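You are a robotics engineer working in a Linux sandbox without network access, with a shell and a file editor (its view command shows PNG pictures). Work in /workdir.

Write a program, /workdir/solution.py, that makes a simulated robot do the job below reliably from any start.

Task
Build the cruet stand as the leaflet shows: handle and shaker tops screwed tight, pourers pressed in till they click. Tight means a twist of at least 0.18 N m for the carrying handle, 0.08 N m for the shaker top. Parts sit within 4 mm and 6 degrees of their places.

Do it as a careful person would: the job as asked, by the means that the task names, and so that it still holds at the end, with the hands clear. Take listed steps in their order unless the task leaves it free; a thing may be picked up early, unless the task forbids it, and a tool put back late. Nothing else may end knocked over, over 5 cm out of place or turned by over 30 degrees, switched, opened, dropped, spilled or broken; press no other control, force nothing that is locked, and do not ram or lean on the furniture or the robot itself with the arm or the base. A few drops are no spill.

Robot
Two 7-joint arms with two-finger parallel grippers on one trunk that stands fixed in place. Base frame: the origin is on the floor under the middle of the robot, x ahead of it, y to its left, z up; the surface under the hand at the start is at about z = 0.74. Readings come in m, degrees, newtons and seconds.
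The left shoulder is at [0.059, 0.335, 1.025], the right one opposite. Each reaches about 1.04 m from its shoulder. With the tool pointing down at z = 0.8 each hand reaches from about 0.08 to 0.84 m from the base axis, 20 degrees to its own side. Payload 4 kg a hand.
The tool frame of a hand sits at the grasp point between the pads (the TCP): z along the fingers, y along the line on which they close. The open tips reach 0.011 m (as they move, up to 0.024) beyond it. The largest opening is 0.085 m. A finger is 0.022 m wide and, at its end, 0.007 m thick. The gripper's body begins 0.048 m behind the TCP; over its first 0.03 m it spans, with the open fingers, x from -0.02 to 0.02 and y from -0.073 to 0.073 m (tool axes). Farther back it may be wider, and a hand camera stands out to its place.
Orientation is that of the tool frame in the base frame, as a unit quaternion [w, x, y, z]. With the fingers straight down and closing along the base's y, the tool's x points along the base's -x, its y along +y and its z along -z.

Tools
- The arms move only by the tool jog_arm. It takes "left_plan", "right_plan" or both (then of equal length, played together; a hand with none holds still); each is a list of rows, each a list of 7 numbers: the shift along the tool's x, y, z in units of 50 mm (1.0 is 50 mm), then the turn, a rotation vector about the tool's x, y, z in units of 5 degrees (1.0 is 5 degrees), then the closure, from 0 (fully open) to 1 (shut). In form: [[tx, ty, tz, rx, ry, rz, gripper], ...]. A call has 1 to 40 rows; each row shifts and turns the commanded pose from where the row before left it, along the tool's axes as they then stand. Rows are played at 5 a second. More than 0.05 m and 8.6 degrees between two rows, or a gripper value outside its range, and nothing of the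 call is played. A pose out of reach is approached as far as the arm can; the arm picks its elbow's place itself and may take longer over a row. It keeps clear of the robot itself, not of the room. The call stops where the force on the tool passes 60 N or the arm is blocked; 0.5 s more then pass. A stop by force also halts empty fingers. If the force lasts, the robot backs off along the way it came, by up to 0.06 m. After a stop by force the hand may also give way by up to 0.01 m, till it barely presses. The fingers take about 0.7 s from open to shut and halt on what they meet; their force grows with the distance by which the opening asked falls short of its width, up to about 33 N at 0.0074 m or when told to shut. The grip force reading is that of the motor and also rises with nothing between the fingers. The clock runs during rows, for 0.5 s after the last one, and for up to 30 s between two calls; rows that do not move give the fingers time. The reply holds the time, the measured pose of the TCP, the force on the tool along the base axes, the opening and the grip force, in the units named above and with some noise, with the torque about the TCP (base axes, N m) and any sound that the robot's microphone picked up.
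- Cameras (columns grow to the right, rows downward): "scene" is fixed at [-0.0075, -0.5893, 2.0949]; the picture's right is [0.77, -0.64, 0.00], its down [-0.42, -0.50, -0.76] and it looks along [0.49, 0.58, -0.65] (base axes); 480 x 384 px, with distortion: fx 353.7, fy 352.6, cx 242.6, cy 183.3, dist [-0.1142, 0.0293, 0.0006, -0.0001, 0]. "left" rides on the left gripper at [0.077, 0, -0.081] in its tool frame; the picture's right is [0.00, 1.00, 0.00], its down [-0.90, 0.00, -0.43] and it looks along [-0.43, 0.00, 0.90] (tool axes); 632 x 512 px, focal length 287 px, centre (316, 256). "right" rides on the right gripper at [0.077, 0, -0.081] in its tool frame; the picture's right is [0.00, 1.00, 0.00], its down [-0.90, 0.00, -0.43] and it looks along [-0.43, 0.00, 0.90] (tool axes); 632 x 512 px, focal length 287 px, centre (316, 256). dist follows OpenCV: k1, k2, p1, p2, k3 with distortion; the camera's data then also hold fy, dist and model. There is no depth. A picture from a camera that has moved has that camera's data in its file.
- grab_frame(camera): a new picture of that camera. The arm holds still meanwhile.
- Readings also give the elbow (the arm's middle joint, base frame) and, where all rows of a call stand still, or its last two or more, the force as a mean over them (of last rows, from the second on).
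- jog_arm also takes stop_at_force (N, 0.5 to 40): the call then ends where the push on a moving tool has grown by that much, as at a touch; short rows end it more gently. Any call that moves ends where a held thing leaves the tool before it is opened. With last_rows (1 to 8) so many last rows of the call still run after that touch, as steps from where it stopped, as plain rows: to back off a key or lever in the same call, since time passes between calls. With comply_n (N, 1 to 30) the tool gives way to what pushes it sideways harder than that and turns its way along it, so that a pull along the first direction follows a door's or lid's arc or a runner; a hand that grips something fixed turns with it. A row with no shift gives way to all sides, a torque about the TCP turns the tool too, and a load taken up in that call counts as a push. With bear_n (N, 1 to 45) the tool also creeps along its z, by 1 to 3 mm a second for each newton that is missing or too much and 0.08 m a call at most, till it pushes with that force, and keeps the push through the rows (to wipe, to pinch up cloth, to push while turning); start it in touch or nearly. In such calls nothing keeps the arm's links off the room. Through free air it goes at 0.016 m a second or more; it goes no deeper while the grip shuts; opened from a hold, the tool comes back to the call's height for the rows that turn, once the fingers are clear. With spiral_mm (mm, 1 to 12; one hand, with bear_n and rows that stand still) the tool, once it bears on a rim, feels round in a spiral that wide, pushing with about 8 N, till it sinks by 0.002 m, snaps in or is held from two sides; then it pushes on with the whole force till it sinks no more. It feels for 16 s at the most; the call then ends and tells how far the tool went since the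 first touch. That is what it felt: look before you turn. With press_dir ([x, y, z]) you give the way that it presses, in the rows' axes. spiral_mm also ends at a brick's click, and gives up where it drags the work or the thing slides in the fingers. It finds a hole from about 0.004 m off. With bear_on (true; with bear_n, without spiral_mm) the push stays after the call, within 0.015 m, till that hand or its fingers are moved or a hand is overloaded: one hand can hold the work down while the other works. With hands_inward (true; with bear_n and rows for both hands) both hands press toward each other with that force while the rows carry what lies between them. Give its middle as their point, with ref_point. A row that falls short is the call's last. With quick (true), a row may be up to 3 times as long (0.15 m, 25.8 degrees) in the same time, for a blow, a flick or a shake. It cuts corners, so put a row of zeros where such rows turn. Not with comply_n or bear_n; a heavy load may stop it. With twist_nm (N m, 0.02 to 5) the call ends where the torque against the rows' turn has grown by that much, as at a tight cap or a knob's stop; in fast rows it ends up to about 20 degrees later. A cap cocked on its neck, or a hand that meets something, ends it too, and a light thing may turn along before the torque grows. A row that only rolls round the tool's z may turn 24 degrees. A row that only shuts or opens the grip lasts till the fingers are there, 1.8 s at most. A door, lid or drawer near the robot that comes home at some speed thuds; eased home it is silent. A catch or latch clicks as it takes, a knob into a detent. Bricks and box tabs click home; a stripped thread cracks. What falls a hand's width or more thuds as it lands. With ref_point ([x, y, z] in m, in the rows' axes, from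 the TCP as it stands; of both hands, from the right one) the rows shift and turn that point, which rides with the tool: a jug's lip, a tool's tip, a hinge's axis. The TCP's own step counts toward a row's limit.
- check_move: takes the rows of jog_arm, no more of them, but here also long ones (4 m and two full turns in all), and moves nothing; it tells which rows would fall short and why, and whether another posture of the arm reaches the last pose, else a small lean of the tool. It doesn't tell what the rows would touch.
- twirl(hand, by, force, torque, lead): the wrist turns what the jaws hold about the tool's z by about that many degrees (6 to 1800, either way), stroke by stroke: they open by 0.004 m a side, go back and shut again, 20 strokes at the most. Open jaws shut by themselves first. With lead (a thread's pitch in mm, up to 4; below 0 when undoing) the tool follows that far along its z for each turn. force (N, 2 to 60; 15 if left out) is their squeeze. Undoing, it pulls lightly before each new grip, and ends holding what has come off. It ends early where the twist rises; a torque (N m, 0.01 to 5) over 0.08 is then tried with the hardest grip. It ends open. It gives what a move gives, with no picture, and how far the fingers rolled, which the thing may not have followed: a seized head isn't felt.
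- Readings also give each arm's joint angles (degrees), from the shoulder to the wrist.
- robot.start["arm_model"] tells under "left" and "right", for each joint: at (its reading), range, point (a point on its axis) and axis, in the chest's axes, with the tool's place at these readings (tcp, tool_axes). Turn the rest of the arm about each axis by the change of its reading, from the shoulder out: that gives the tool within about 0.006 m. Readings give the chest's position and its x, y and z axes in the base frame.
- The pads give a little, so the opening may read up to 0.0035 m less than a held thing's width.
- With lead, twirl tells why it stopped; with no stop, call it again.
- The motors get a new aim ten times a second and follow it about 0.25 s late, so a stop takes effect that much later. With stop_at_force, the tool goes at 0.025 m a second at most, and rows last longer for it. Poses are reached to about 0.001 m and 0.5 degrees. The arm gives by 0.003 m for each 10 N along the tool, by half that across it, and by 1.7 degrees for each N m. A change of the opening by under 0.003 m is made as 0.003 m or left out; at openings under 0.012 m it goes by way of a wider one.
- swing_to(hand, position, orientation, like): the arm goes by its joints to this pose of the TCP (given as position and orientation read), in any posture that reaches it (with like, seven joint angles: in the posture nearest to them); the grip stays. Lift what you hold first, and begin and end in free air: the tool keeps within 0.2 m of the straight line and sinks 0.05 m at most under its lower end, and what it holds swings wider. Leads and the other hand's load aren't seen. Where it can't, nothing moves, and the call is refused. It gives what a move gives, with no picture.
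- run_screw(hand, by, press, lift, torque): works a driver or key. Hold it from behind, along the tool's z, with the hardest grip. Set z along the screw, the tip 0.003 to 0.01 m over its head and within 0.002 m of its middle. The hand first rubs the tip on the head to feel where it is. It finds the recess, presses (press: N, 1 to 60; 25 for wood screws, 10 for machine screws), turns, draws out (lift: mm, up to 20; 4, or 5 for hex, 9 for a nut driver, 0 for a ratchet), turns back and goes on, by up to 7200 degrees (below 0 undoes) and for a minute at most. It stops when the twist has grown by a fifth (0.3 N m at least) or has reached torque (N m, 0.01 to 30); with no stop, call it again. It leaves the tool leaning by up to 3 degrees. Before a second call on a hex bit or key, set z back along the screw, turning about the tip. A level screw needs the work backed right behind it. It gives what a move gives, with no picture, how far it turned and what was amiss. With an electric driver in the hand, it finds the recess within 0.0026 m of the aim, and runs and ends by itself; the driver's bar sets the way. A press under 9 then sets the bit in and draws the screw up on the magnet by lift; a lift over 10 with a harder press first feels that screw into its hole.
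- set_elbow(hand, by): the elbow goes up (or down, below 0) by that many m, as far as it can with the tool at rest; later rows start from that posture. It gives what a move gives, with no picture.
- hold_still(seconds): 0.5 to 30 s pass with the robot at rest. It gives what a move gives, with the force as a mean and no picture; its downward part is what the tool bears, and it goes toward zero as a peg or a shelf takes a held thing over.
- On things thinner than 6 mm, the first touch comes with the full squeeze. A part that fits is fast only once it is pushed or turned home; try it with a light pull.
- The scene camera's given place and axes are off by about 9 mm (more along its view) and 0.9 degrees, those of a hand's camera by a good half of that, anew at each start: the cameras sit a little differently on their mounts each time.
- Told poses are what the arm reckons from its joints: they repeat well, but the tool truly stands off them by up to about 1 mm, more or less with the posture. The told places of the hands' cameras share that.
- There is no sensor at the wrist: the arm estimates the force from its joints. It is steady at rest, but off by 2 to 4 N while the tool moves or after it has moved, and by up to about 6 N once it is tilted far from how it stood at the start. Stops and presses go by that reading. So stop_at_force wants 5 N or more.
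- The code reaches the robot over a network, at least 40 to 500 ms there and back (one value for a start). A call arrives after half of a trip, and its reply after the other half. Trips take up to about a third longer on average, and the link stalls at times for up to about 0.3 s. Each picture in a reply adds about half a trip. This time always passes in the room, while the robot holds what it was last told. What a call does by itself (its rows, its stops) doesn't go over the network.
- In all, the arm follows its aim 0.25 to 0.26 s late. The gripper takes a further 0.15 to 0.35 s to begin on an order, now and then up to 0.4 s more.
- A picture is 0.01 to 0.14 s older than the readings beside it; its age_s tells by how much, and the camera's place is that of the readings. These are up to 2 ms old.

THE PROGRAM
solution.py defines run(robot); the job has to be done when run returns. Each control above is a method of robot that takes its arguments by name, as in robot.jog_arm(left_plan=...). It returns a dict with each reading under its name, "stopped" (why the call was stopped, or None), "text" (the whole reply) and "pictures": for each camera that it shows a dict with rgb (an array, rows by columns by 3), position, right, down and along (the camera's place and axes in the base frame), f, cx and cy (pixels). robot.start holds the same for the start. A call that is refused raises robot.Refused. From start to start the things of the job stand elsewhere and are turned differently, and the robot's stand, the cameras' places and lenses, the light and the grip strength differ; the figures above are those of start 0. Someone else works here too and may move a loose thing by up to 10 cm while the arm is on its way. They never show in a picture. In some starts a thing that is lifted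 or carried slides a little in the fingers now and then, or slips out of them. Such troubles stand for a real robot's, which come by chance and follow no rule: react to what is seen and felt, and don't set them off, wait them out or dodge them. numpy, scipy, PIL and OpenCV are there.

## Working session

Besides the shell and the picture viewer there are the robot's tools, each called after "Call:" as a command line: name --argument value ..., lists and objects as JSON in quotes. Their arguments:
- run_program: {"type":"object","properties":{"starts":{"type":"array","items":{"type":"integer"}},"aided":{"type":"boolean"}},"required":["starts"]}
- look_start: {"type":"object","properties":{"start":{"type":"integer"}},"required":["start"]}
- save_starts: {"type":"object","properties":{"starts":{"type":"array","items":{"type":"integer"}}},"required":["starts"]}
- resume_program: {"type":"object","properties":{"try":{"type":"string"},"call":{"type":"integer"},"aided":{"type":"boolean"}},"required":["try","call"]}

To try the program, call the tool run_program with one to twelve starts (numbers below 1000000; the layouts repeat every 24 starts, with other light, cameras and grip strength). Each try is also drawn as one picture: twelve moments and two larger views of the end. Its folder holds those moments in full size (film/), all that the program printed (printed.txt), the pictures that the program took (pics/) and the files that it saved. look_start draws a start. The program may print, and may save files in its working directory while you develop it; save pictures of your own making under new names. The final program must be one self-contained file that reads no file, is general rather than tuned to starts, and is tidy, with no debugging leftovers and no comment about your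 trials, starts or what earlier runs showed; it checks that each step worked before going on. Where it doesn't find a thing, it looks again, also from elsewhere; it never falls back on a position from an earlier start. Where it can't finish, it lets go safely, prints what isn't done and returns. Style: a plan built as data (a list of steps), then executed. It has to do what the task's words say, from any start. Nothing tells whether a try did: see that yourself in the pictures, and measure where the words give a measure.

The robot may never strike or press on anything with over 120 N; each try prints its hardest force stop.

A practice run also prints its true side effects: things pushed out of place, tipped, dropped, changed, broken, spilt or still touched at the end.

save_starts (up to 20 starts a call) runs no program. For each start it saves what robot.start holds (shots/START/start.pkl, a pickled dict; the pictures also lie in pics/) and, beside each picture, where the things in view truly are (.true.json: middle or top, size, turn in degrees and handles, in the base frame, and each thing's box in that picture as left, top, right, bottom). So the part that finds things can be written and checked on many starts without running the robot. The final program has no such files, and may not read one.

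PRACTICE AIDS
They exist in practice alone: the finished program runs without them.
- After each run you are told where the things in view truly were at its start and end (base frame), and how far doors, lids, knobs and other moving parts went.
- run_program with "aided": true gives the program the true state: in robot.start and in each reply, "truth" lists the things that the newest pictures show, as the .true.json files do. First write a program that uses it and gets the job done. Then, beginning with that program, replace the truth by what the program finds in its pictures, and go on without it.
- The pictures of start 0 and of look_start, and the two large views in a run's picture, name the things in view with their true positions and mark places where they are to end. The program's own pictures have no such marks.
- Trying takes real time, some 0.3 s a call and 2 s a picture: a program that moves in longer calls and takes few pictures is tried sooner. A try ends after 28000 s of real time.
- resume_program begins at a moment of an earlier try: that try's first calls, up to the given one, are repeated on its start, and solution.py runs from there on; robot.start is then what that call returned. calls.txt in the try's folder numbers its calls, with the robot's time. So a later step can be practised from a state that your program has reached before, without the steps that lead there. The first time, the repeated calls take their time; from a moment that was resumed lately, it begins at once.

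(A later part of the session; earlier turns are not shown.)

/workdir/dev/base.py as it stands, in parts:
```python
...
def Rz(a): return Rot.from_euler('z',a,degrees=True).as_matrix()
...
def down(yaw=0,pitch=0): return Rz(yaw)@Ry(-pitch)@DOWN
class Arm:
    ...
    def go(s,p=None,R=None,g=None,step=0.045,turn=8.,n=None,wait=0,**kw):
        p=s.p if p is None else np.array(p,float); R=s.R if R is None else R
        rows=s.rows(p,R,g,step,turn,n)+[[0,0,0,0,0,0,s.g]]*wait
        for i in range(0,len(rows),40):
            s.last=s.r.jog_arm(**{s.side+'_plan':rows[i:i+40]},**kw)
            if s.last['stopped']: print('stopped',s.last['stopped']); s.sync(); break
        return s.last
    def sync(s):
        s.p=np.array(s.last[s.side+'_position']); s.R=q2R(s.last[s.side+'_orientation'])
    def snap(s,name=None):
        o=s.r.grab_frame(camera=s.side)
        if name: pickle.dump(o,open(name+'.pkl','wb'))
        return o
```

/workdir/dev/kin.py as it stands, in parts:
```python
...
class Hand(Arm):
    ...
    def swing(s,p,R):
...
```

View /workdir/v/b.png

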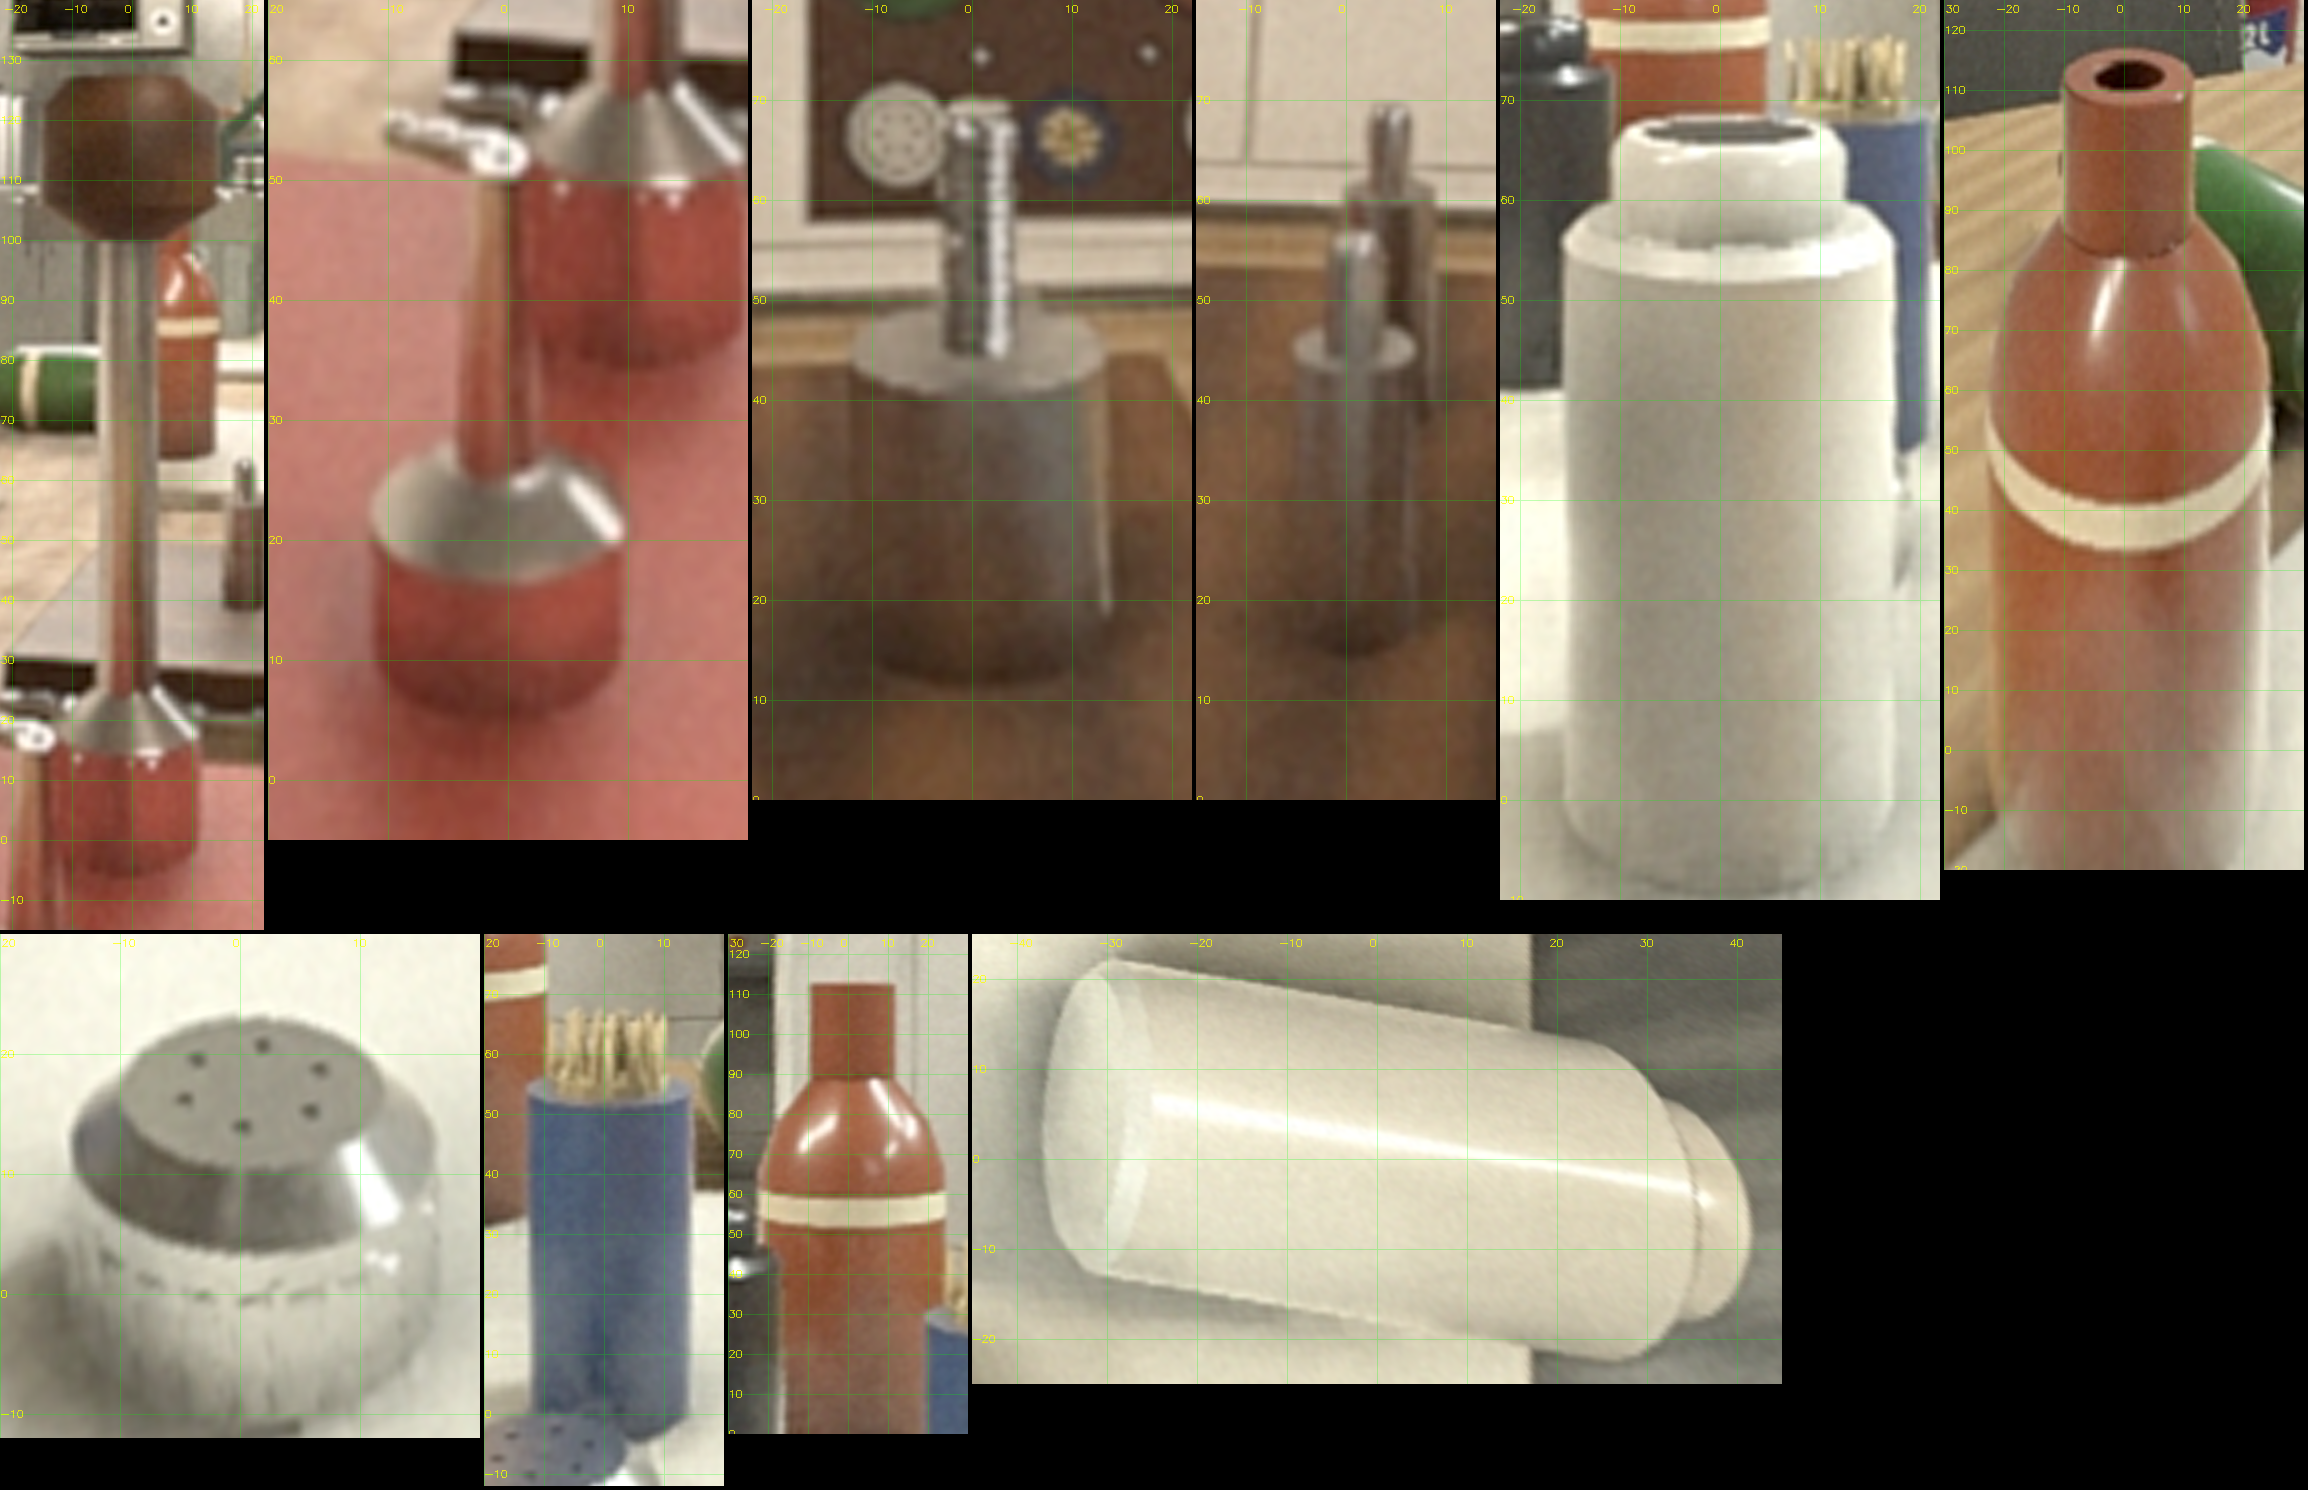

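```bash
cd /workdir; cat > dev/x.py <<'E'
STD={'stopped','text','time_s','truth','pictures','chest position','chest axes'}
def say(tag,H,o=None):
    o=o or H.last; s=H.side
    ex={k:v for k,v in o.items() if k not in STD and not k.startswith(('left','right'))}
    print(tag,o['time_s'],o[s+'_position'],'F',o.get(s+'_mean force',o[s+'_force']),'T',o[s+'_wrist_torque'],'w',o[s+'_grip_width'],o[s+'_grasp_force'],'J7',o[s+'_joint angles'][6],'|',o['stopped'] or '',ex or '')
def truth(H,*names):
    o=H.snap(); T={}
    for t in o['truth']: T.setdefault(t['name'],[]).append(t)
    for n in names:
        for t in T.get(n,[]): print('   ',n,t['centre'],t['yaw'],t['tilt'],t['foot_top_z'])
    return T
def G(w): return float(np.clip(1-w/0.085,0,1))
def tip(w): return 0.011+np.sqrt(0.0575**2-(w/2-0.0057)**2)-0.044
def quiet(H,p,R):
    import io,contextlib
    with contextlib.redirect_stdout(io.StringIO()): o=H.swing(p,R)
    if o is None: print('swing failed',p)
def grip(H,g): H.go(g=g); return H.last
def still(H,n,**kw):
    H.last=H.r.jog_arm(**{H.side+'_plan':[[0,0,0,0,0,0,H.g]]*n},**kw); H.sync(); return H.last
def t0(robot):
    T={}
    for t in robot.start['truth']: T.setdefault(t['name'],[]).append(t)
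    return T
E
cat > dev/t4.py <<'E'
def run(robot):
    L=Hand(robot,'left');R=Hand(robot,'right')
    T=t0(robot)
    quiet(R,[0.35,-0.4,1.05],down(-45))
    s=T['cruet stand'][0]; post=np.array(s['centre'])+Rz(s['yaw'])@[0,.026,0]
    for g in (0.2,0.4,0.5,0.6,0.8,0.9,0.47): L.go(g=g); say(f'g{g}',L)
    quiet(L,[*post[:2],.92],down(180))
    L.go([*post[:2],.786]); grip(L,1); say('stand',L)
    L.go(L.p+[0,0,.06],wait=3); say('lift',L); truth(L,'cruet stand')
    # stand y axis -> base -y : stand yaw 180
    L.go([.42,.0,.846]); L.go(L.p-[0,0,.055]); L.go(L.p-[0,0,.01],stop_at_force=6); say('down',L)
    grip(L,.47); L.go(L.p+[0,0,.12]); T2=truth(L,'cruet stand')
    s=T2['cruet stand'][0]; post=np.array(s['centre'])+Rz(s['yaw'])@[0,.026,0]
    r=T['holed rail'][0]; c=np.array(r['centre'])+Rz(r['yaw'])@[0,.026,0]
    L.go(g=G(.068))
    quiet(L,[*c[:2],.9],down(0))
    L.go([*c[:2],.7715+tip(.053)],wait=1); say('at rail',L); grip(L,1); say('rail',L)
    L.go(L.p+[0,0,.09],wait=3); say('lift',L); truth(L,'holed rail')
    quiet(L,[*post[:2],.89],down(s['yaw']+90)); truth(L,'holed rail','cruet stand')
    L.go([*post[:2],.812+tip(.053)]); truth(L)
    L.go(L.p-[0,0,.03],stop_at_force=6); say('touch',L); truth(L,'holed rail','cruet stand')
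    still(L,3,bear_n=10,spiral_mm=4); say('spiral',L); truth(L,'holed rail','cruet stand')
    grip(L,G(.066)); L.go(L.p+[0,0,.1]); truth(L,'holed rail','cruet stand')
E
cat dev/base.py dev/kin.py dev/x.py dev/t4.py > solution.py
```

```text
(no output)
```

Call:
run_program --starts '[23]' --aided true

```text
start 23: the program ran to its end; ended at 82 s after 36 calls; force stops 0; side effects: none; picture: runs/007_start23/film.png
truly, at the start (base frame, m): cruet stand middle [0.675, 0.067, 0.774], turned 180.0 degrees; holed rail middle [0.595, 0.28, 0.774], turned -90.0 degrees; green oil cruet middle [0.844, -0.266, 0.762], turned 93.0 degrees; brown vinegar cruet middle [0.763, -0.169, 0.806], turned -40.0 degrees; white salt shaker middle [0.552, -0.178, 0.783], turned 68.0 degrees; black pepper shaker middle [0.687, -0.143, 0.783], turned -136.0 degrees; blue toothpick pot middle [0.65, -0.2, 0.783], turned -90.0 degrees; carrying handle middle [0.705, 0.22, 0.821], turned -90.0 degrees; pourer middle [0.73, 0.165, 0.75], turned 66.0 degrees; pourer middle [0.705, 0.28, 0.772], turned -90.0 degrees; shaker top middle [0.604, -0.188, 0.758], turned -18.0 degrees; shaker top middle [0.575, -0.24, 0.758], turned -90.0 degrees; white cruet board middle [0.65, -0.2, 0.745], turned -90.0 degrees; red drying board middle [0.65, 0.28, 0.756], turned -90.0 degrees
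truly, at the end (base frame, m): cruet stand middle [0.42, 0.026, 0.774], turned 180.0 degrees; holed rail middle [0.42, 0.027, 0.788], turned 180.0 degrees; green oil cruet middle [0.844, -0.266, 0.762], turned 93.0 degrees; brown vinegar cruet middle [0.763, -0.169, 0.806], turned -40.0 degrees; white salt shaker middle [0.552, -0.178, 0.783], turned 68.0 degrees; black pepper shaker middle [0.687, -0.143, 0.783], turned -136.0 degrees; blue toothpick pot middle [0.65, -0.2, 0.783], turned -90.0 degrees; carrying handle middle [0.705, 0.22, 0.821], turned -90.0 degrees; shaker top middle [0.604, -0.188, 0.758], turned -18.0 degrees; shaker top middle [0.575, -0.24, 0.758], turned -90.0 degrees; white cruet board middle [0.65, -0.2, 0.745], turned -90.0 degrees; red drying board middle [0.65, 0.28, 0.756], turned -90.0 degrees; blue saucer middle [0.57, -0.55, 0.758], turned -90.0 degrees; red napkin middle [0.418, -0.727, 0.768], its own corners [[0.397, -0.697, 0.741], [0.416, -0.851, 0.741], [0.514, -0.663, 0.767], [0.432, -0.578, 0.749]], 21% lying open
truly, parts that move: cake box back wall turns from 90 (shut) to 0 (open) degrees: -0 at the start, -0 to -0 on the way, -0 at the end; cake box lid turns from 90 (shut) to 0 (open) degrees: 0 at the start, 0 to 0 on the way, 0 at the end
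he force on the tool changed by as much as was asked; the commanded pose now lies on the row's line, as far along as the tool got
down 31.0 [0.4197, 0.0001, 0.7856] F [-1.1, -1.7, -6.1] T [0.01, -0.09, -0.03] w 0.0259 34.3 J7 -43.0 | stopped in row 1 (left hand): the force on the tool changed by as much as was asked; the commanded pose now lies on the row's line, as far along as the tool got {'stopped in row 1 (left hand)': "the force on the tool changed by as much as was asked; the commanded pose now lies on the row's line, as far along as the tool got"}
    cruet stand [0.42, 0.026, 0.774] 180.0 0 [0.74, 0.808]
at rail 47.7 [0.6207, 0.2802, 0.7919] F [-0.2, -2.6, -1.1] T [0.41, 0.1, 0.09] w 0.0685 0.0 J7 157.5 |  
rail 49.8 [0.6209, 0.28, 0.7919] F [-0.21, -3.18, -0.99] T [0.53, 0.04, 0.0] w 0.0472 34.5 J7 157.7 |  
lift 51.4 [0.621, 0.2801, 0.8825] F [-0.23, -0.57, -0.48] T [0.15, 0.14, -0.07] w 0.0472 33.4 J7 160.0 |  
    holed rail [0.595, 0.28, 0.864] -90.0 0 [0.86, 0.868]
    holed rail [0.419, 0.025, 0.872] 180.0 0 [0.868, 0.877]
    cruet stand [0.42, 0.026, 0.774] 180.0 0 [0.74, 0.808]
stopped stopped in row 1 (left hand): the force on the tool changed by as much as was asked; the commanded pose now lies on the row's line, as far along as the tool got
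touch 71.0 [0.4202, 0.0, 0.8058] F [0.1, 0.0, 0.0] T [0.04, -0.02, 0.09] w 0.0467 33.5 J7 -130.5 | stopped in row 1 (left hand): the force on the tool changed by as much as was asked; the commanded pose now lies on the row's line, as far along as the tool got {'stopped in row 1 (left hand)': "the force on the tool changed by as much as was asked; the commanded pose now lies on the row's line, as far along as the tool got"}
    holed rail [0.419, 0.026, 0.788] 180.0 0 [0.784, 0.792]
    cruet stand [0.42, 0.026, 0.774] 180.0 0 [0.74, 0.808]
spiral 78.7 [0.4207, 0.0019, 0.8056] F [-0.05, 0.56, 6.24] T [0.17, -0.11, -0.04] w 0.0467 33.6 J7 -129.1 | stopped in row 3 (left hand): it sank and bears again, or is held from two sides; the commanded pose is now the measured one {'the left tool went since the first touch': [0.0005, 0.0017, -0.0004], 'stopped in row 3 (left hand)': 'it sank and bears again, or is held from two sides; the commanded pose is now the measured one'}
    holed rail [0.42, 0.027, 0.788] 180.0 0 [0.784, 0.792]
    cruet stand [0.42, 0.026, 0.774] 180.0 0 [0.74, 0.808]
    holed rail [0.42, 0.027, 0.788] 180.0 0 [0.784, 0.792]
    cruet stand [0.42, 0.026, 0.774] 180.0 0 [0.74, 0.808]
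```

```bash
cd /workdir; head -10 runs/007_start23/printed.txt | cut -c1-140; python3 - <<'E'
import re
s=open('dev/x.py').read()
s=s.replace("not k.startswith(('left','right'))","not k.startswith(('left','right','stopped'))").replace("o['stopped'] or ''","(o['stopped'] or '')[:150]")
open('dev/x.py','w').write(s)
s=open('dev/base.py').read()
s=s.replace("print('stopped',s.last['stopped']); ","")
open('dev/base.py','w').write(s)
E
cat > dev/t5.py <<'E'
def run(robot):
    L=Hand(robot,'left') if 'left_position' in robot.start else None
    print(robot.start.keys())
E
cat >> dev/x.py <<'E'
def hands(robot):
    st=robot.start
    if 'left_position' not in st or 'arm_model' not in st:
        o=robot.hold_still(seconds=0.5)
        robot.start.update({k:v for k,v in o.items() if k not in('truth','pictures')})
    return Hand(robot,'left'),Hand(robot,'right')
E
cat > dev/t5.py <<'E'
def run(robot):
    print(list(robot.start.keys()))
    L,R=hands(robot)
    post=np.array([.42,.001])
    L.go(g=G(.05))
    L.go(L.p+[0,0,.1]); quiet(L,[.705,.22,1.0],down(270))
    L.go([.705,.22,.758+.103+tip(.03)]); grip(L,1); say('handle',L)
    L.go(L.p+[0,0,.09],wait=3); say('lift',L); truth(L,'carrying handle')
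    quiet(L,[*post,.97],down(100)); truth(L,'carrying handle')
    L.go([*post,.813+.103+tip(.03)]); 
    L.go(L.p-[0,0,.02],stop_at_force=6); say('touch',L); truth(L,'carrying handle','cruet stand')
    still(L,3,bear_n=8,spiral_mm=4); say('spiral',L); truth(L,'carrying handle','cruet stand')
    for i in range(4):
        L.last=robot.twirl(hand='left',by=360,force=30,torque=0.25,lead=1.25); L.sync(); say('twirl',L); truth(L,'carrying handle','cruet stand')
        if i==0: print(L.last['text'])
E
cat dev/base.py dev/kin.py dev/x.py dev/t5.py > solution.py
```

```text
g0.2 4.1 [0.4333, 0.155, 1.0837] F [-0.39, -0.6, -0.8] T [0.15, 0.03, -0.12] w 0.0685 0.0 J7 146.0 |  
g0.4 5.4 [0.4333, 0.155, 1.0837] F [-0.36, -0.58, -0.81] T [0.13, 0.04, -0.1] w 0.0512 0.1 J7 146.0 |  
g0.5 6.7 [0.4333, 0.155, 1.0837] F [-0.37, -0.59, -0.82] T [0.15, 0.05, -0.12] w 0.0424 0.0 J7 146.0 |  
g0.6 8.0 [0.4333, 0.155, 1.0837] F [-0.31, -0.61, -0.8] T [0.16, 0.06, -0.12] w 0.0344 0.1 J7 146.0 |  
g0.8 9.3 [0.4333, 0.155, 1.0837] F [-0.28, -0.59, -0.77] T [0.18, 0.06, -0.12] w 0.0173 0.1 J7 146.0 |  
g0.9 10.5 [0.4333, 0.155, 1.0837] F [-0.31, -0.57, -0.71] T [0.15, 0.03, -0.13] w 0.0088 0.1 J7 146.0 |  
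g0.47 12.2 [0.4333, 0.155, 1.0837] F [-0.34, -0.59, -0.73] T [0.14, 0.04, -0.11] w 0.0448 0.1 J7 146.0 |  
stand 24.7 [0.675, 0.0413, 0.786] F [-2.43, -3.6, -0.56] T [0.46, -0.24, -0.15] w 0.0259 33.7 J7 -25.1 |  
lift 26.5 [0.6754, 0.0408, 0.846] F [-0.72, -1.28, -8.22] T [0.08, 0.15, -0.03] w 0.0259 33.9 J7 -24.9 |  
    cruet stand [0.676, 0.067, 0.834] 180.0 0 [0.8, 0.869]
```

Call:
resume_program --try "007_start23" --call 35 --aided true

```text
start 23: the program ran to its end; ended at 251 s after 22 calls; force stops 0; side effects: none; picture: runs/008_start23/film.png
truly, at the start (base frame, m): cruet stand middle [0.675, 0.067, 0.774], turned 180.0 degrees; holed rail middle [0.595, 0.28, 0.774], turned -90.0 degrees; green oil cruet middle [0.844, -0.266, 0.762], turned 93.0 degrees; brown vinegar cruet middle [0.763, -0.169, 0.806], turned -40.0 degrees; white salt shaker middle [0.552, -0.178, 0.783], turned 68.0 degrees; black pepper shaker middle [0.687, -0.143, 0.783], turned -136.0 degrees; blue toothpick pot middle [0.65, -0.2, 0.783], turned -90.0 degrees; carrying handle middle [0.705, 0.22, 0.821], turned -90.0 degrees; pourer middle [0.73, 0.165, 0.75], turned 66.0 degrees; pourer middle [0.705, 0.28, 0.772], turned -90.0 degrees; shaker top middle [0.604, -0.188, 0.758], turned -18.0 degrees; shaker top middle [0.575, -0.24, 0.758], turned -90.0 degrees; white cruet board middle [0.65, -0.2, 0.745], turned -90.0 degrees; red drying board middle [0.65, 0.28, 0.756], turned -90.0 degrees
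truly, at the end (base frame, m): cruet stand middle [0.413, 0.016, 0.774], turned 179.0 degrees; holed rail middle [0.413, 0.017, 0.788], turned 179.0 degrees; green oil cruet middle [0.844, -0.266, 0.762], turned 93.0 degrees; brown vinegar cruet middle [0.763, -0.169, 0.806], turned -40.0 degrees; white salt shaker middle [0.552, -0.178, 0.783], turned 68.0 degrees; black pepper shaker middle [0.687, -0.143, 0.783], turned -136.0 degrees; blue toothpick pot middle [0.65, -0.2, 0.783], turned -90.0 degrees; carrying handle middle [0.412, -0.01, 0.855], turned 97.0 degrees; pourer middle [0.73, 0.165, 0.75], turned 66.0 degrees; pourer middle [0.705, 0.28, 0.772], turned -90.0 degrees; shaker top middle [0.604, -0.188, 0.758], turned -18.0 degrees; shaker top middle [0.575, -0.24, 0.758], turned -90.0 degrees; white cruet board middle [0.65, -0.2, 0.745], turned -90.0 degrees; blue saucer middle [0.57, -0.55, 0.758], turned -90.0 degrees; red drying board middle [0.65, 0.28, 0.756], turned -90.0 degrees; red napkin middle [0.418, -0.727, 0.768], its own corners [[0.397, -0.697, 0.741], [0.416, -0.851, 0.741], [0.514, -0.663, 0.767], [0.432, -0.578, 0.749]], 21% lying open
truly, parts that move: cake box back wall turns from 90 (shut) to 0 (open) degrees: -0 at the start, -0 to -0 on the way, -0 at the end; cake box lid turns from 90 (shut) to 0 (open) degrees: 0 at the start, 0 to 0 on the way, 0 at the end
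 row 1 (left hand): the force on the tool changed by as much as was asked; the commanded pose now lies on the row's line, as far along as th 
    carrying handle [0.419, 0.0, 0.86] 100.0 0 [0.797, 0.924]
    cruet stand [0.419, 0.026, 0.774] 180.0 0 [0.74, 0.808]
spiral 115.4 [0.4131, -0.0084, 0.9232] F [-0.99, -1.44, 5.68] T [0.34, 0.1, 0.15] w 0.0301 33.5 J7 35.3 |  {'the left tool went since the first touch': [-0.0068, -0.0098, -0.0002]}
    carrying handle [0.412, -0.009, 0.86] 100.0 0 [0.797, 0.924]
    cruet stand [0.413, 0.016, 0.774] 179.0 0 [0.74, 0.808]
twirl 149.4 [0.4129, -0.0099, 0.9215] F [-0.54, -2.49, 0.47] T [0.46, -0.08, -0.09] w 0.0445 0.0 J7 28.8 |  {'fingers rolled': 360.0, 'strokes': 4}
    carrying handle [0.412, -0.01, 0.859] 100.0 0 [0.796, 0.923]
    cruet stand [0.413, 0.016, 0.774] 179.0 0 [0.74, 0.808]
time_s: 149.4
left_position: [0.4129, -0.0099, 0.9215]
left_orientation: [-0.002, 0.763, -0.646, -0.005]
left_force: [-0.8, -2.8, 0.2]
left_mean force: [-0.54, -2.49, 0.47]
left_wrist_torque: [0.46, -0.08, -0.09]
left_grip_width: 0.0445
left_grasp_force: 0.0
left_joint angles: [34.5, 32.4, -14.9, 87.4, 9.2, 61.9, 28.8]
left_elbow: [0.2478, 0.208, 1.3811]
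right_position: [0.3499, -0.4001, 1.05]
right_orientation: [0.0, 0.382, 0.924, -0.001]
right_force: [0.5, -0.3, -0.6]
right_mean force: [0.5, -0.29, -0.63]
right_wrist_torque: [-0.13, 0.0, 0.16]
right_grip_width: 0.0851
right_grasp_force: 0.1
right_joint angles: [-20.5, -0.4, -6.7, 106.3, 0.1, 74.1, 148.9]
right_elbow: [0.0551, -0.3341, 1.4462]
chest position: [-0.0001, -0.0002, 1.0249]
chest axes: [[1.0, 0.0, 0.0], [0.0, 1.0, 0.0], [0.0, 0.0, 1.0]]
fingers rolled: 360.0
strokes: 4
twirl 183.0 [0.4134, -0.0095, 0.9201] F [1.29, -1.23, -0.02] T [0.19, 0.19, -0.02] w 0.0448 0.1 J7 28.0 |  {'fingers rolled': 360.0, 'strokes': 4}
    carrying handle [0.412, -0.01, 0.858] 100.0 0 [0.794, 0.921]
    cruet stand [0.413, 0.016, 0.774] 179.0 0 [0.74, 0.808]
twirl 217.3 [0.4136, -0.0093, 0.9194] F [-1.37, -0.74, 0.31] T [0.16, -0.13, -0.28] w 0.0448 0.1 J7 25.7 |  {'fingers rolled': 360.0, 'strokes': 4}
    carrying handle [0.412, -0.01, 0.857] 99.0 0 [0.793, 0.92]
    cruet stand [0.413, 0.016, 0.774] 179.0 0 [0.74, 0.808]
twirl 250.8 [0.4136, -0.0092, 0.9179] F [-1.3, -1.02, 0.08] T [0.17, -0.2, -0.09] w 0.0448 0.1 J7 26.9 |  {'fingers rolled': 360.0, 'strokes': 4}
    carrying handle [0.412, -0.01, 0.855] 97.0 0 [0.792, 0.919]
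    cruet stand [0.413, 0.016, 0.774] 179.0 0 [0.74, 0.808]
```

```bash
cd /workdir; tail -3 runs/008_start23/calls.txt; head -5 runs/008_start23/printed.txt | cut -c1-200; cat > dev/t6.py <<'E'
def run(robot):
    L,R=hands(robot)
    L.g=G(.045)
    for i in range(2):
        L.last=robot.twirl(hand='left',by=360,force=30,torque=0.25,lead=1.25); L.sync(); say('twirl',L); T=truth(L,'carrying handle','cruet stand')
        if L.last['stopped']: print(L.last['stopped']); break
    s=T['cruet stand'][0]
    at=lambda x,y:(np.array(s['centre'])+Rz(s['yaw'])@[x,y,0])[:2]
    L.go(L.p+[0,0,.08]); quiet(L,[.55,.3,1.0],down(270))
    # cruet
    R.go(g=G(.045)); quiet(R,[.72,-.169,.98],down(-60))
    R.go([.763,-.169,.93],down(-60)); R.go([.763,-.169,.75+.092+tip(.021)]); say('at',R); grip(R,1); say('cruet',R)
    R.go(R.p+[0,0,.12],wait=3); say('lift',R); truth(R,'brown vinegar cruet')
    h=at(.048,.026)
    quiet(R,[*h,1.0],down(-90)); truth(R,'brown vinegar cruet')
    R.go([*h,.797+.092+tip(.021)]);truth(R,'brown vinegar cruet'); R.go(R.p-[0,0,.05],stop_at_force=6); say('touch',R); truth(R,'brown vinegar cruet','cruet stand')
    grip(R,G(.035)); R.go(R.p+[0,0,.1]); T=truth(R,'brown vinegar cruet')
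    h=T['brown vinegar cruet'][0]['centre'][:2]
    quiet(R,[.45,-.3,1.0],down(-90))
    # pourer
    L.go(g=G(.035)); L.go([.705,.28,.88]); L.go([.705,.28,.7595+tip(.021)]); grip(L,1); say('pourer',L)
    L.go(L.p+[0,0,.1],wait=3); say('lift',L); truth(L,'pourer')
    L.go(L.p+[0,0,.1])
    quiet(L,[*h,1.0],down(90)); L.go([*h,.883+.0135+tip(.021)-.0]); truth(L,'pourer','brown vinegar cruet')
    L.go(L.p-[0,0,.025],stop_at_force=6); say('touch',L); truth(L,'pourer','brown vinegar cruet')
    for i in range(4):
        L.go(L.p-[0,0,.003],wait=3); say('push',L); 
    truth(L,'pourer','brown vinegar cruet')
    grip(L,G(.035)); L.go(L.p+[0,0,.1]); truth(L,'pourer'); quiet(L,[.5,.3,1.0],down(90))
    # shaker
    R.go(g=G(.05)); R.go([.552,-.178,1.0]); R.go([.552,-.178,.75+.042+tip(.033)]); grip(R,1); say('shaker',R)
    R.go(R.p+[0,0,.18],wait=3); say('lift',R)
    h=at(-.052,-.033)
    R.go([*h,1.0]); R.go([*h,.797+.042+tip(.033)]); truth(R,'white salt shaker'); R.go(R.p-[0,0,.05],stop_at_force=6); say('touch',R); truth(R,'white salt shaker','cruet stand')
    grip(R,G(.045)); R.go(R.p+[0,0,.17]); T=truth(R,'white salt shaker'); h=T['white salt shaker'][0]['centre'][:2]
    R.go([.575,-.24,R.p[2]]); R.go([.575,-.24,.753+tip(.03)]); grip(R,1); say('cap',R)
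    R.go([.575,-.24,1.0]); truth(R,'shaker top'); R.go([*h,1.0]); R.go([*h,.826+.003+tip(.03)]); truth(R,'shaker top')
    R.go(R.p-[0,0,.02],stop_at_force=6); say('touch',R); truth(R,'shaker top','white salt shaker')
E
cat dev/base.py dev/kin.py dev/x.py dev/t6.py > solution.py
```

```text
55 217.4 s grab_frame
56 250.8 s twirl
57 251.0 s grab_frame
['stopped', 'text', 'time_s', 'left_position', 'left_orientation', 'left_force', 'left_wrist_torque', 'left_grip_width', 'left_grasp_force', 'left_joint angles', 'left_elbow', 'right_position', 'right
handle 89.8 [0.7055, 0.2197, 0.8845] F [0.09, -2.4, 0.18] T [0.32, 0.17, -0.1] w 0.0301 33.9 J7 -99.2 |  
lift 91.4 [0.7047, 0.2201, 0.9753] F [-1.08, -1.19, -0.67] T [0.13, -0.01, -0.17] w 0.0301 33.7 J7 -99.1 |  
    carrying handle [0.705, 0.22, 0.912] -90.0 0 [0.848, 0.976]
    carrying handle [0.419, 0.0, 0.907] 100.0 0 [0.844, 0.971]
```

Call:
resume_program --try "008_start23" --call 56 --aided true

```text
start 23: the program ran to its end; ended at 365 s after 63 calls; force stops 0; side effects: cruet top1 is still touched; picture: runs/009_start23/film.png
truly, at the start (base frame, m): cruet stand middle [0.675, 0.067, 0.774], turned 180.0 degrees; holed rail middle [0.595, 0.28, 0.774], turned -90.0 degrees; green oil cruet middle [0.844, -0.266, 0.762], turned 93.0 degrees; brown vinegar cruet middle [0.763, -0.169, 0.806], turned -40.0 degrees; white salt shaker middle [0.552, -0.178, 0.783], turned 68.0 degrees; black pepper shaker middle [0.687, -0.143, 0.783], turned -136.0 degrees; blue toothpick pot middle [0.65, -0.2, 0.783], turned -90.0 degrees; carrying handle middle [0.705, 0.22, 0.821], turned -90.0 degrees; pourer middle [0.73, 0.165, 0.75], turned 66.0 degrees; pourer middle [0.705, 0.28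, 0.772], turned -90.0 degrees; shaker top middle [0.604, -0.188, 0.758], turned -18.0 degrees; shaker top middle [0.575, -0.24, 0.758], turned -90.0 degrees; white cruet board middle [0.65, -0.2, 0.745], turned -90.0 degrees; red drying board middle [0.65, 0.28, 0.756], turned -90.0 degrees
truly, at the end (base frame, m): cruet stand middle [0.425, 0.01, 0.774], turned -172.0 degrees; holed rail middle [0.425, 0.01, 0.788], turned -172.0 degrees; green oil cruet middle [0.844, -0.266, 0.762], turned 93.0 degrees; brown vinegar cruet middle [0.764, -0.169, 0.806], turned -40.0 degrees; white salt shaker middle [0.485, 0.054, 0.807], turned 90.0 degrees; black pepper shaker middle [0.687, -0.143, 0.783], turned -136.0 degrees; blue toothpick pot middle [0.65, -0.2, 0.783], turned -90.0 degrees; carrying handle middle [0.429, -0.016, 0.855], turned 99.0 degrees; pourer middle [0.73, 0.165, 0.75], turned 66.0 degrees; pourer middle [0.723, 0.128, 0.766], turned -90.0 degrees; shaker top middle [0.604, -0.188, 0.758], turned -18.0 degrees; shaker top middle [0.49, 0.053, 0.836], turned -90.0 degrees; red drying board middle [0.649, 0.28, 0.756], turned -90.0 degrees; white cruet board middle [0.65, -0.2, 0.745], turned -90.0 degrees; cake box middle [0.63, 0.263, 0.566], turned 0.0 degrees; cruet stand leaflet middle [0.914, 0.11, 0.873], turned -91.0 degrees
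truly, parts that move: cake box back wall turns from 90 (shut) to 0 (open) degrees: -0 at the start, -0 to -0 on the way, -0 at the end; cake box right lid wing turns from 90 (shut) to 0 (open) degrees: 0 at the start, 0 to 0 on the way, 0 at the end
127, 0.9369] F [-0.5, -2.3, -0.2] T [0.4, -0.08, -0.09] w 0.0208 34.3 J7 -106.1 |  
    pourer [0.73, 0.165, 0.75] 66.0 90 [0.738, 0.763]
    pourer [0.723, 0.128, 0.925] -90.0 0 [0.899, 0.951]
    brown vinegar cruet [0.764, -0.169, 0.806] -40.0 0 [0.75, 0.862]
push 311.4 [0.7231, 0.1269, 0.9347] F [0.68, -2.22, -0.66] T [0.35, 0.09, -0.11] w 0.0208 33.6 J7 -106.1 |  
push 312.9 [0.7232, 0.1269, 0.9315] F [1.03, -1.55, -0.69] T [0.22, 0.1, 0.05] w 0.0208 33.7 J7 -106.1 |  
push 314.3 [0.7232, 0.1268, 0.9287] F [0.7, -1.33, -0.14] T [0.16, 0.11, 0.03] w 0.0208 33.6 J7 -106.0 |  
push 315.9 [0.7232, 0.1271, 0.925] F [-0.01, -1.12, -0.35] T [0.32, -0.04, -0.08] w 0.0208 33.4 J7 -106.0 |  
    pourer [0.73, 0.165, 0.75] 66.0 90 [0.738, 0.763]
    pourer [0.723, 0.128, 0.913] -90.0 0 [0.887, 0.939]
    brown vinegar cruet [0.764, -0.169, 0.806] -40.0 0 [0.75, 0.862]
    pourer [0.73, 0.165, 0.75] 66.0 90 [0.738, 0.763]
    pourer [0.723, 0.128, 0.766] -90.0 0 [0.74, 0.792]
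shaker 338.0 [0.5523, -0.178, 0.8159] F [-0.31, 0.29, -0.76] T [0.17, -0.1, 0.06] w 0.0323 33.7 J7 72.2 |  
lift 340.1 [0.5518, -0.1777, 0.9962] F [-1.35, -0.04, -0.43] T [0.09, -0.12, -0.01] w 0.0323 33.1 J7 71.9 |  
    white salt shaker [0.465, 0.049, 0.83] 68.0 0 [0.797, 0.863]
touch 345.0 [0.4652, 0.0486, 0.8576] F [-0.9, 0.1, 0.3] T [0.06, -0.33, -0.02] w 0.0323 33.7 J7 45.3 | stopped in row 1 (right hand): the force on the tool changed by as much as was asked; the commanded pose now lies on the row's line, as far along as t 
    white salt shaker [0.465, 0.049, 0.825] 68.0 0 [0.792, 0.859]
    cruet stand [0.425, 0.01, 0.774] -172.0 0 [0.74, 0.808]
    white salt shaker [0.484, 0.053, 0.807] 80.0 62 [0.771, 0.843]
cap 356.4 [0.5759, -0.2389, 0.7768] F [0.5, -0.28, -0.81] T [0.12, 0.06, 0.05] w 0.0304 34.5 J7 79.7 |  
    shaker top [0.604, -0.188, 0.758] -18.0 0 [0.75, 0.767]
    shaker top [0.575, -0.241, 0.98] -90.0 0 [0.971, 0.988]
    shaker top [0.604, -0.188, 0.758] -18.0 0 [0.75, 0.767]
    shaker top [0.487, 0.052, 0.838] -90.0 3 [0.829, 0.848]
touch 364.9 [0.4897, 0.054, 0.8532] F [-0.9, 0.3, -1.0] T [0.04, -0.34, 0.09] w 0.0304 33.9 J7 45.9 | stopped in row 1 (right hand): the force on the tool changed by as much as was asked; the commanded pose now lies on the row's line, as far along as t 
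    shaker top [0.604, -0.188, 0.758] -18.0 0 [0.75, 0.767]
    shaker top [0.49, 0.053, 0.836] -90.0 3 [0.826, 0.845]
    white salt shaker [0.485, 0.054, 0.807] 90.0 79 [0.779, 0.836]
```

```bash
cd /workdir; cut -c1-220 runs/009*/printed.txt
```

```text
twirl 263.0 [0.4134, -0.0094, 0.9182] F [-0.47, -1.79, -1.02] T [0.25, 0.04, 0.01] w 0.0445 0.0 J7 29.9 | the twist at the wrist rose to the torque asked for {'fingers rolled': 1.0, 'strokes': 2}
    carrying handle [0.412, -0.009, 0.855] 89.0 0 [0.792, 0.919]
    cruet stand [0.413, 0.017, 0.774] 179.0 0 [0.74, 0.808]
the twist at the wrist rose to the torque asked for
swing failed [0.72, -0.169, 0.98]
at 278.0 [0.7493, -0.1748, 0.8813] F [1.2, 2.7, 12.3] T [0.29, -0.51, 0.09] w 0.0472 3.6 J7 106.6 |  
cruet 280.1 [0.7496, -0.1754, 0.8856] F [0.83, 1.39, 15.47] T [-0.01, -0.12, 0.15] w 0.0 27.2 J7 106.8 | stopped in row 1 (right hand): the held thing left the tool; the commanded pose is now the measured one 
lift 281.7 [0.749, -0.1758, 0.9512] F [-0.8, 0.8, -1.3] T [-0.03, -0.17, 0.14] w 0.0 27.2 J7 108.3 |  
    brown vinegar cruet [0.764, -0.169, 0.806] -40.0 0 [0.75, 0.862]
    brown vinegar cruet [0.764, -0.169, 0.806] -40.0 0 [0.75, 0.862]
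    brown vinegar cruet [0.764, -0.169, 0.806] -40.0 0 [0.75, 0.862]
touch 290.4 [0.3648, -0.0074, 0.8864] F [-1.5, -0.2, 1.0] T [-0.04, -0.33, 0.14] w 0.0 27.5 J7 41.7 | stopped in row 2 (right hand): the force on the tool changed by as much as was asked; the commanded pose now lies on t
    brown vinegar cruet [0.764, -0.169, 0.806] -40.0 0 [0.75, 0.862]
    cruet stand [0.413, 0.017, 0.774] 179.0 0 [0.74, 0.808]
    brown vinegar cruet [0.764, -0.169, 0.806] -40.0 0 [0.75, 0.862]
pourer 302.1 [0.7045, 0.2789, 0.7838] F [-0.08, -0.5, -0.63] T [0.22, 0.06, -0.1] w 0.0208 33.9 J7 -92.7 |  
lift 304.0 [0.7042, 0.2797, 0.884] F [-0.57, -2.7, 0.26] T [0.44, -0.06, 0.0] w 0.0208 33.7 J7 -93.4 |  
    pourer [0.73, 0.165, 0.75] 66.0 90 [0.738, 0.763]
    pourer [0.704, 0.281, 0.872] -90.0 0 [0.846, 0.898]
swing failed [0.764, -0.169, 1.0]
    pourer [0.73, 0.165, 0.75] 66.0 90 [0.738, 0.763]
    pourer [0.723, 0.128, 0.95] -90.0 0 [0.924, 0.977]
    brown vinegar cruet [0.764, -0.169, 0.806] -40.0 0 [0.75, 0.862]
touch 309.7 [0.7233, 0.127, 0.9369] F [-0.5, -2.3, -0.2] T [0.4, -0.08, -0.09] w 0.0208 34.3 J7 -106.1 |  
    pourer [0.73, 0.165, 0.75] 66.0 90 [0.738, 0.763]
    pourer [0.723, 0.128, 0.925] -90.0 0 [0.899, 0.951]
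    brown vinegar cruet [0.764, -0.169, 0.806] -40.0 0 [0.75, 0.862]
push 311.4 [0.7231, 0.1269, 0.9347] F [0.68, -2.22, -0.66] T [0.35, 0.09, -0.11] w 0.0208 33.6 J7 -106.1 |  
push 312.9 [0.7232, 0.1269, 0.9315] F [1.03, -1.55, -0.69] T [0.22, 0.1, 0.05] w 0.0208 33.7 J7 -106.1 |  
push 314.3 [0.7232, 0.1268, 0.9287] F [0.7, -1.33, -0.14] T [0.16, 0.11, 0.03] w 0.0208 33.6 J7 -106.0 |  
push 315.9 [0.7232, 0.1271, 0.925] F [-0.01, -1.12, -0.35] T [0.32, -0.04, -0.08] w 0.0208 33.4 J7 -106.0 |  
    pourer [0.73, 0.165, 0.75] 66.0 90 [0.738, 0.763]
    pourer [0.723, 0.128, 0.913] -90.0 0 [0.887, 0.939]
    brown vinegar cruet [0.764, -0.169, 0.806] -40.0 0 [0.75, 0.862]
    pourer [0.73, 0.165, 0.75] 66.0 90 [0.738, 0.763]
    pourer [0.723, 0.128, 0.766] -90.0 0 [0.74, 0.792]
shaker 338.0 [0.5523, -0.178, 0.8159] F [-0.31, 0.29, -0.76] T [0.17, -0.1, 0.06] w 0.0323 33.7 J7 72.2 |  
lift 340.1 [0.5518, -0.1777, 0.9962] F [-1.35, -0.04, -0.43] T [0.09, -0.12, -0.01] w 0.0323 33.1 J7 71.9 |  
    white salt shaker [0.465, 0.049, 0.83] 68.0 0 [0.797, 0.863]
touch 345.0 [0.4652, 0.0486, 0.8576] F [-0.9, 0.1, 0.3] T [0.06, -0.33, -0.02] w 0.0323 33.7 J7 45.3 | stopped in row 1 (right hand): the force on the tool changed by as much as was asked; the commanded pose now lies on 
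    white salt shaker [0.465, 0.049, 0.825] 68.0 0 [0.792, 0.859]
    cruet stand [0.425, 0.01, 0.774] -172.0 0 [0.74, 0.808]
    white salt shaker [0.484, 0.053, 0.807] 80.0 62 [0.771, 0.843]
cap 356.4 [0.5759, -0.2389, 0.7768] F [0.5, -0.28, -0.81] T [0.12, 0.06, 0.05] w 0.0304 34.5 J7 79.7 |  
    shaker top [0.604, -0.188, 0.758] -18.0 0 [0.75, 0.767]
    shaker top [0.575, -0.241, 0.98] -90.0 0 [0.971, 0.988]
    shaker top [0.604, -0.188, 0.758] -18.0 0 [0.75, 0.767]
    shaker top [0.487, 0.052, 0.838] -90.0 3 [0.829, 0.848]
touch 364.9 [0.4897, 0.054, 0.8532] F [-0.9, 0.3, -1.0] T [0.04, -0.34, 0.09] w 0.0304 33.9 J7 45.9 | stopped in row 1 (right hand): the force on the tool changed by as much as was asked; the commanded pose now lies on t
    shaker top [0.604, -0.188, 0.758] -18.0 0 [0.75, 0.767]
    shaker top [0.49, 0.053, 0.836] -90.0 3 [0.826, 0.845]
    white salt shaker [0.485, 0.054, 0.807] 90.0 79 [0.779, 0.836]
```

```bash
cd /workdir; head -3 runs/009_start23/calls.txt >/dev/null; grep -n twirl runs/009_start23/calls.txt | tail -1; python3 - <<'E'
s=open('dev/t6.py').read()
a=s.index("    for i in range(2):");b=s.index("    s=T['cruet stand']")
s=s[:a]+"    T=truth(L,'cruet stand')\n"+s[b:]
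a=s.index("    # cruet");b=s.index("    # pourer")
s=s[:a]+'''    R.go(g=G(.045)); D=down(13,20); z=D[:,2]; c=np.array([.763,-.169,.75+.099])-z*.012
    quiet(R,c-z*.1,D); R.go(c); say('at',R); grip(R,1); say('cruet',R)
    R.go(R.p+[-.03,0,.09],wait=3); say('lift',R); truth(R,'brown vinegar cruet')
    h=at(.048,.026); D=down(-90,20); z=D[:,2]; c=np.array([*h,.797+.099])-z*.012
    quiet(R,c+[0,0,.1],D); truth(R,'brown vinegar cruet')
    R.go(c);truth(R,'brown vinegar cruet'); R.go(R.p-[0,0,.05],stop_at_force=7); say('touch',R); truth(R,'brown vinegar cruet','cruet stand')
    grip(R,G(.035)); R.go(R.p+[0,0,.1]); T=truth(R,'brown vinegar cruet')
    h=T['brown vinegar cruet'][0]['centre'][:2]
    quiet(R,[.45,-.3,1.0],down(-90))
'''+s[b:]
open('dev/t6.py','w').write(s)
E
cat dev/base.py dev/kin.py dev/x.py dev/t6.py > solution.py
```

```text
57:57 263.0 s twirl
```

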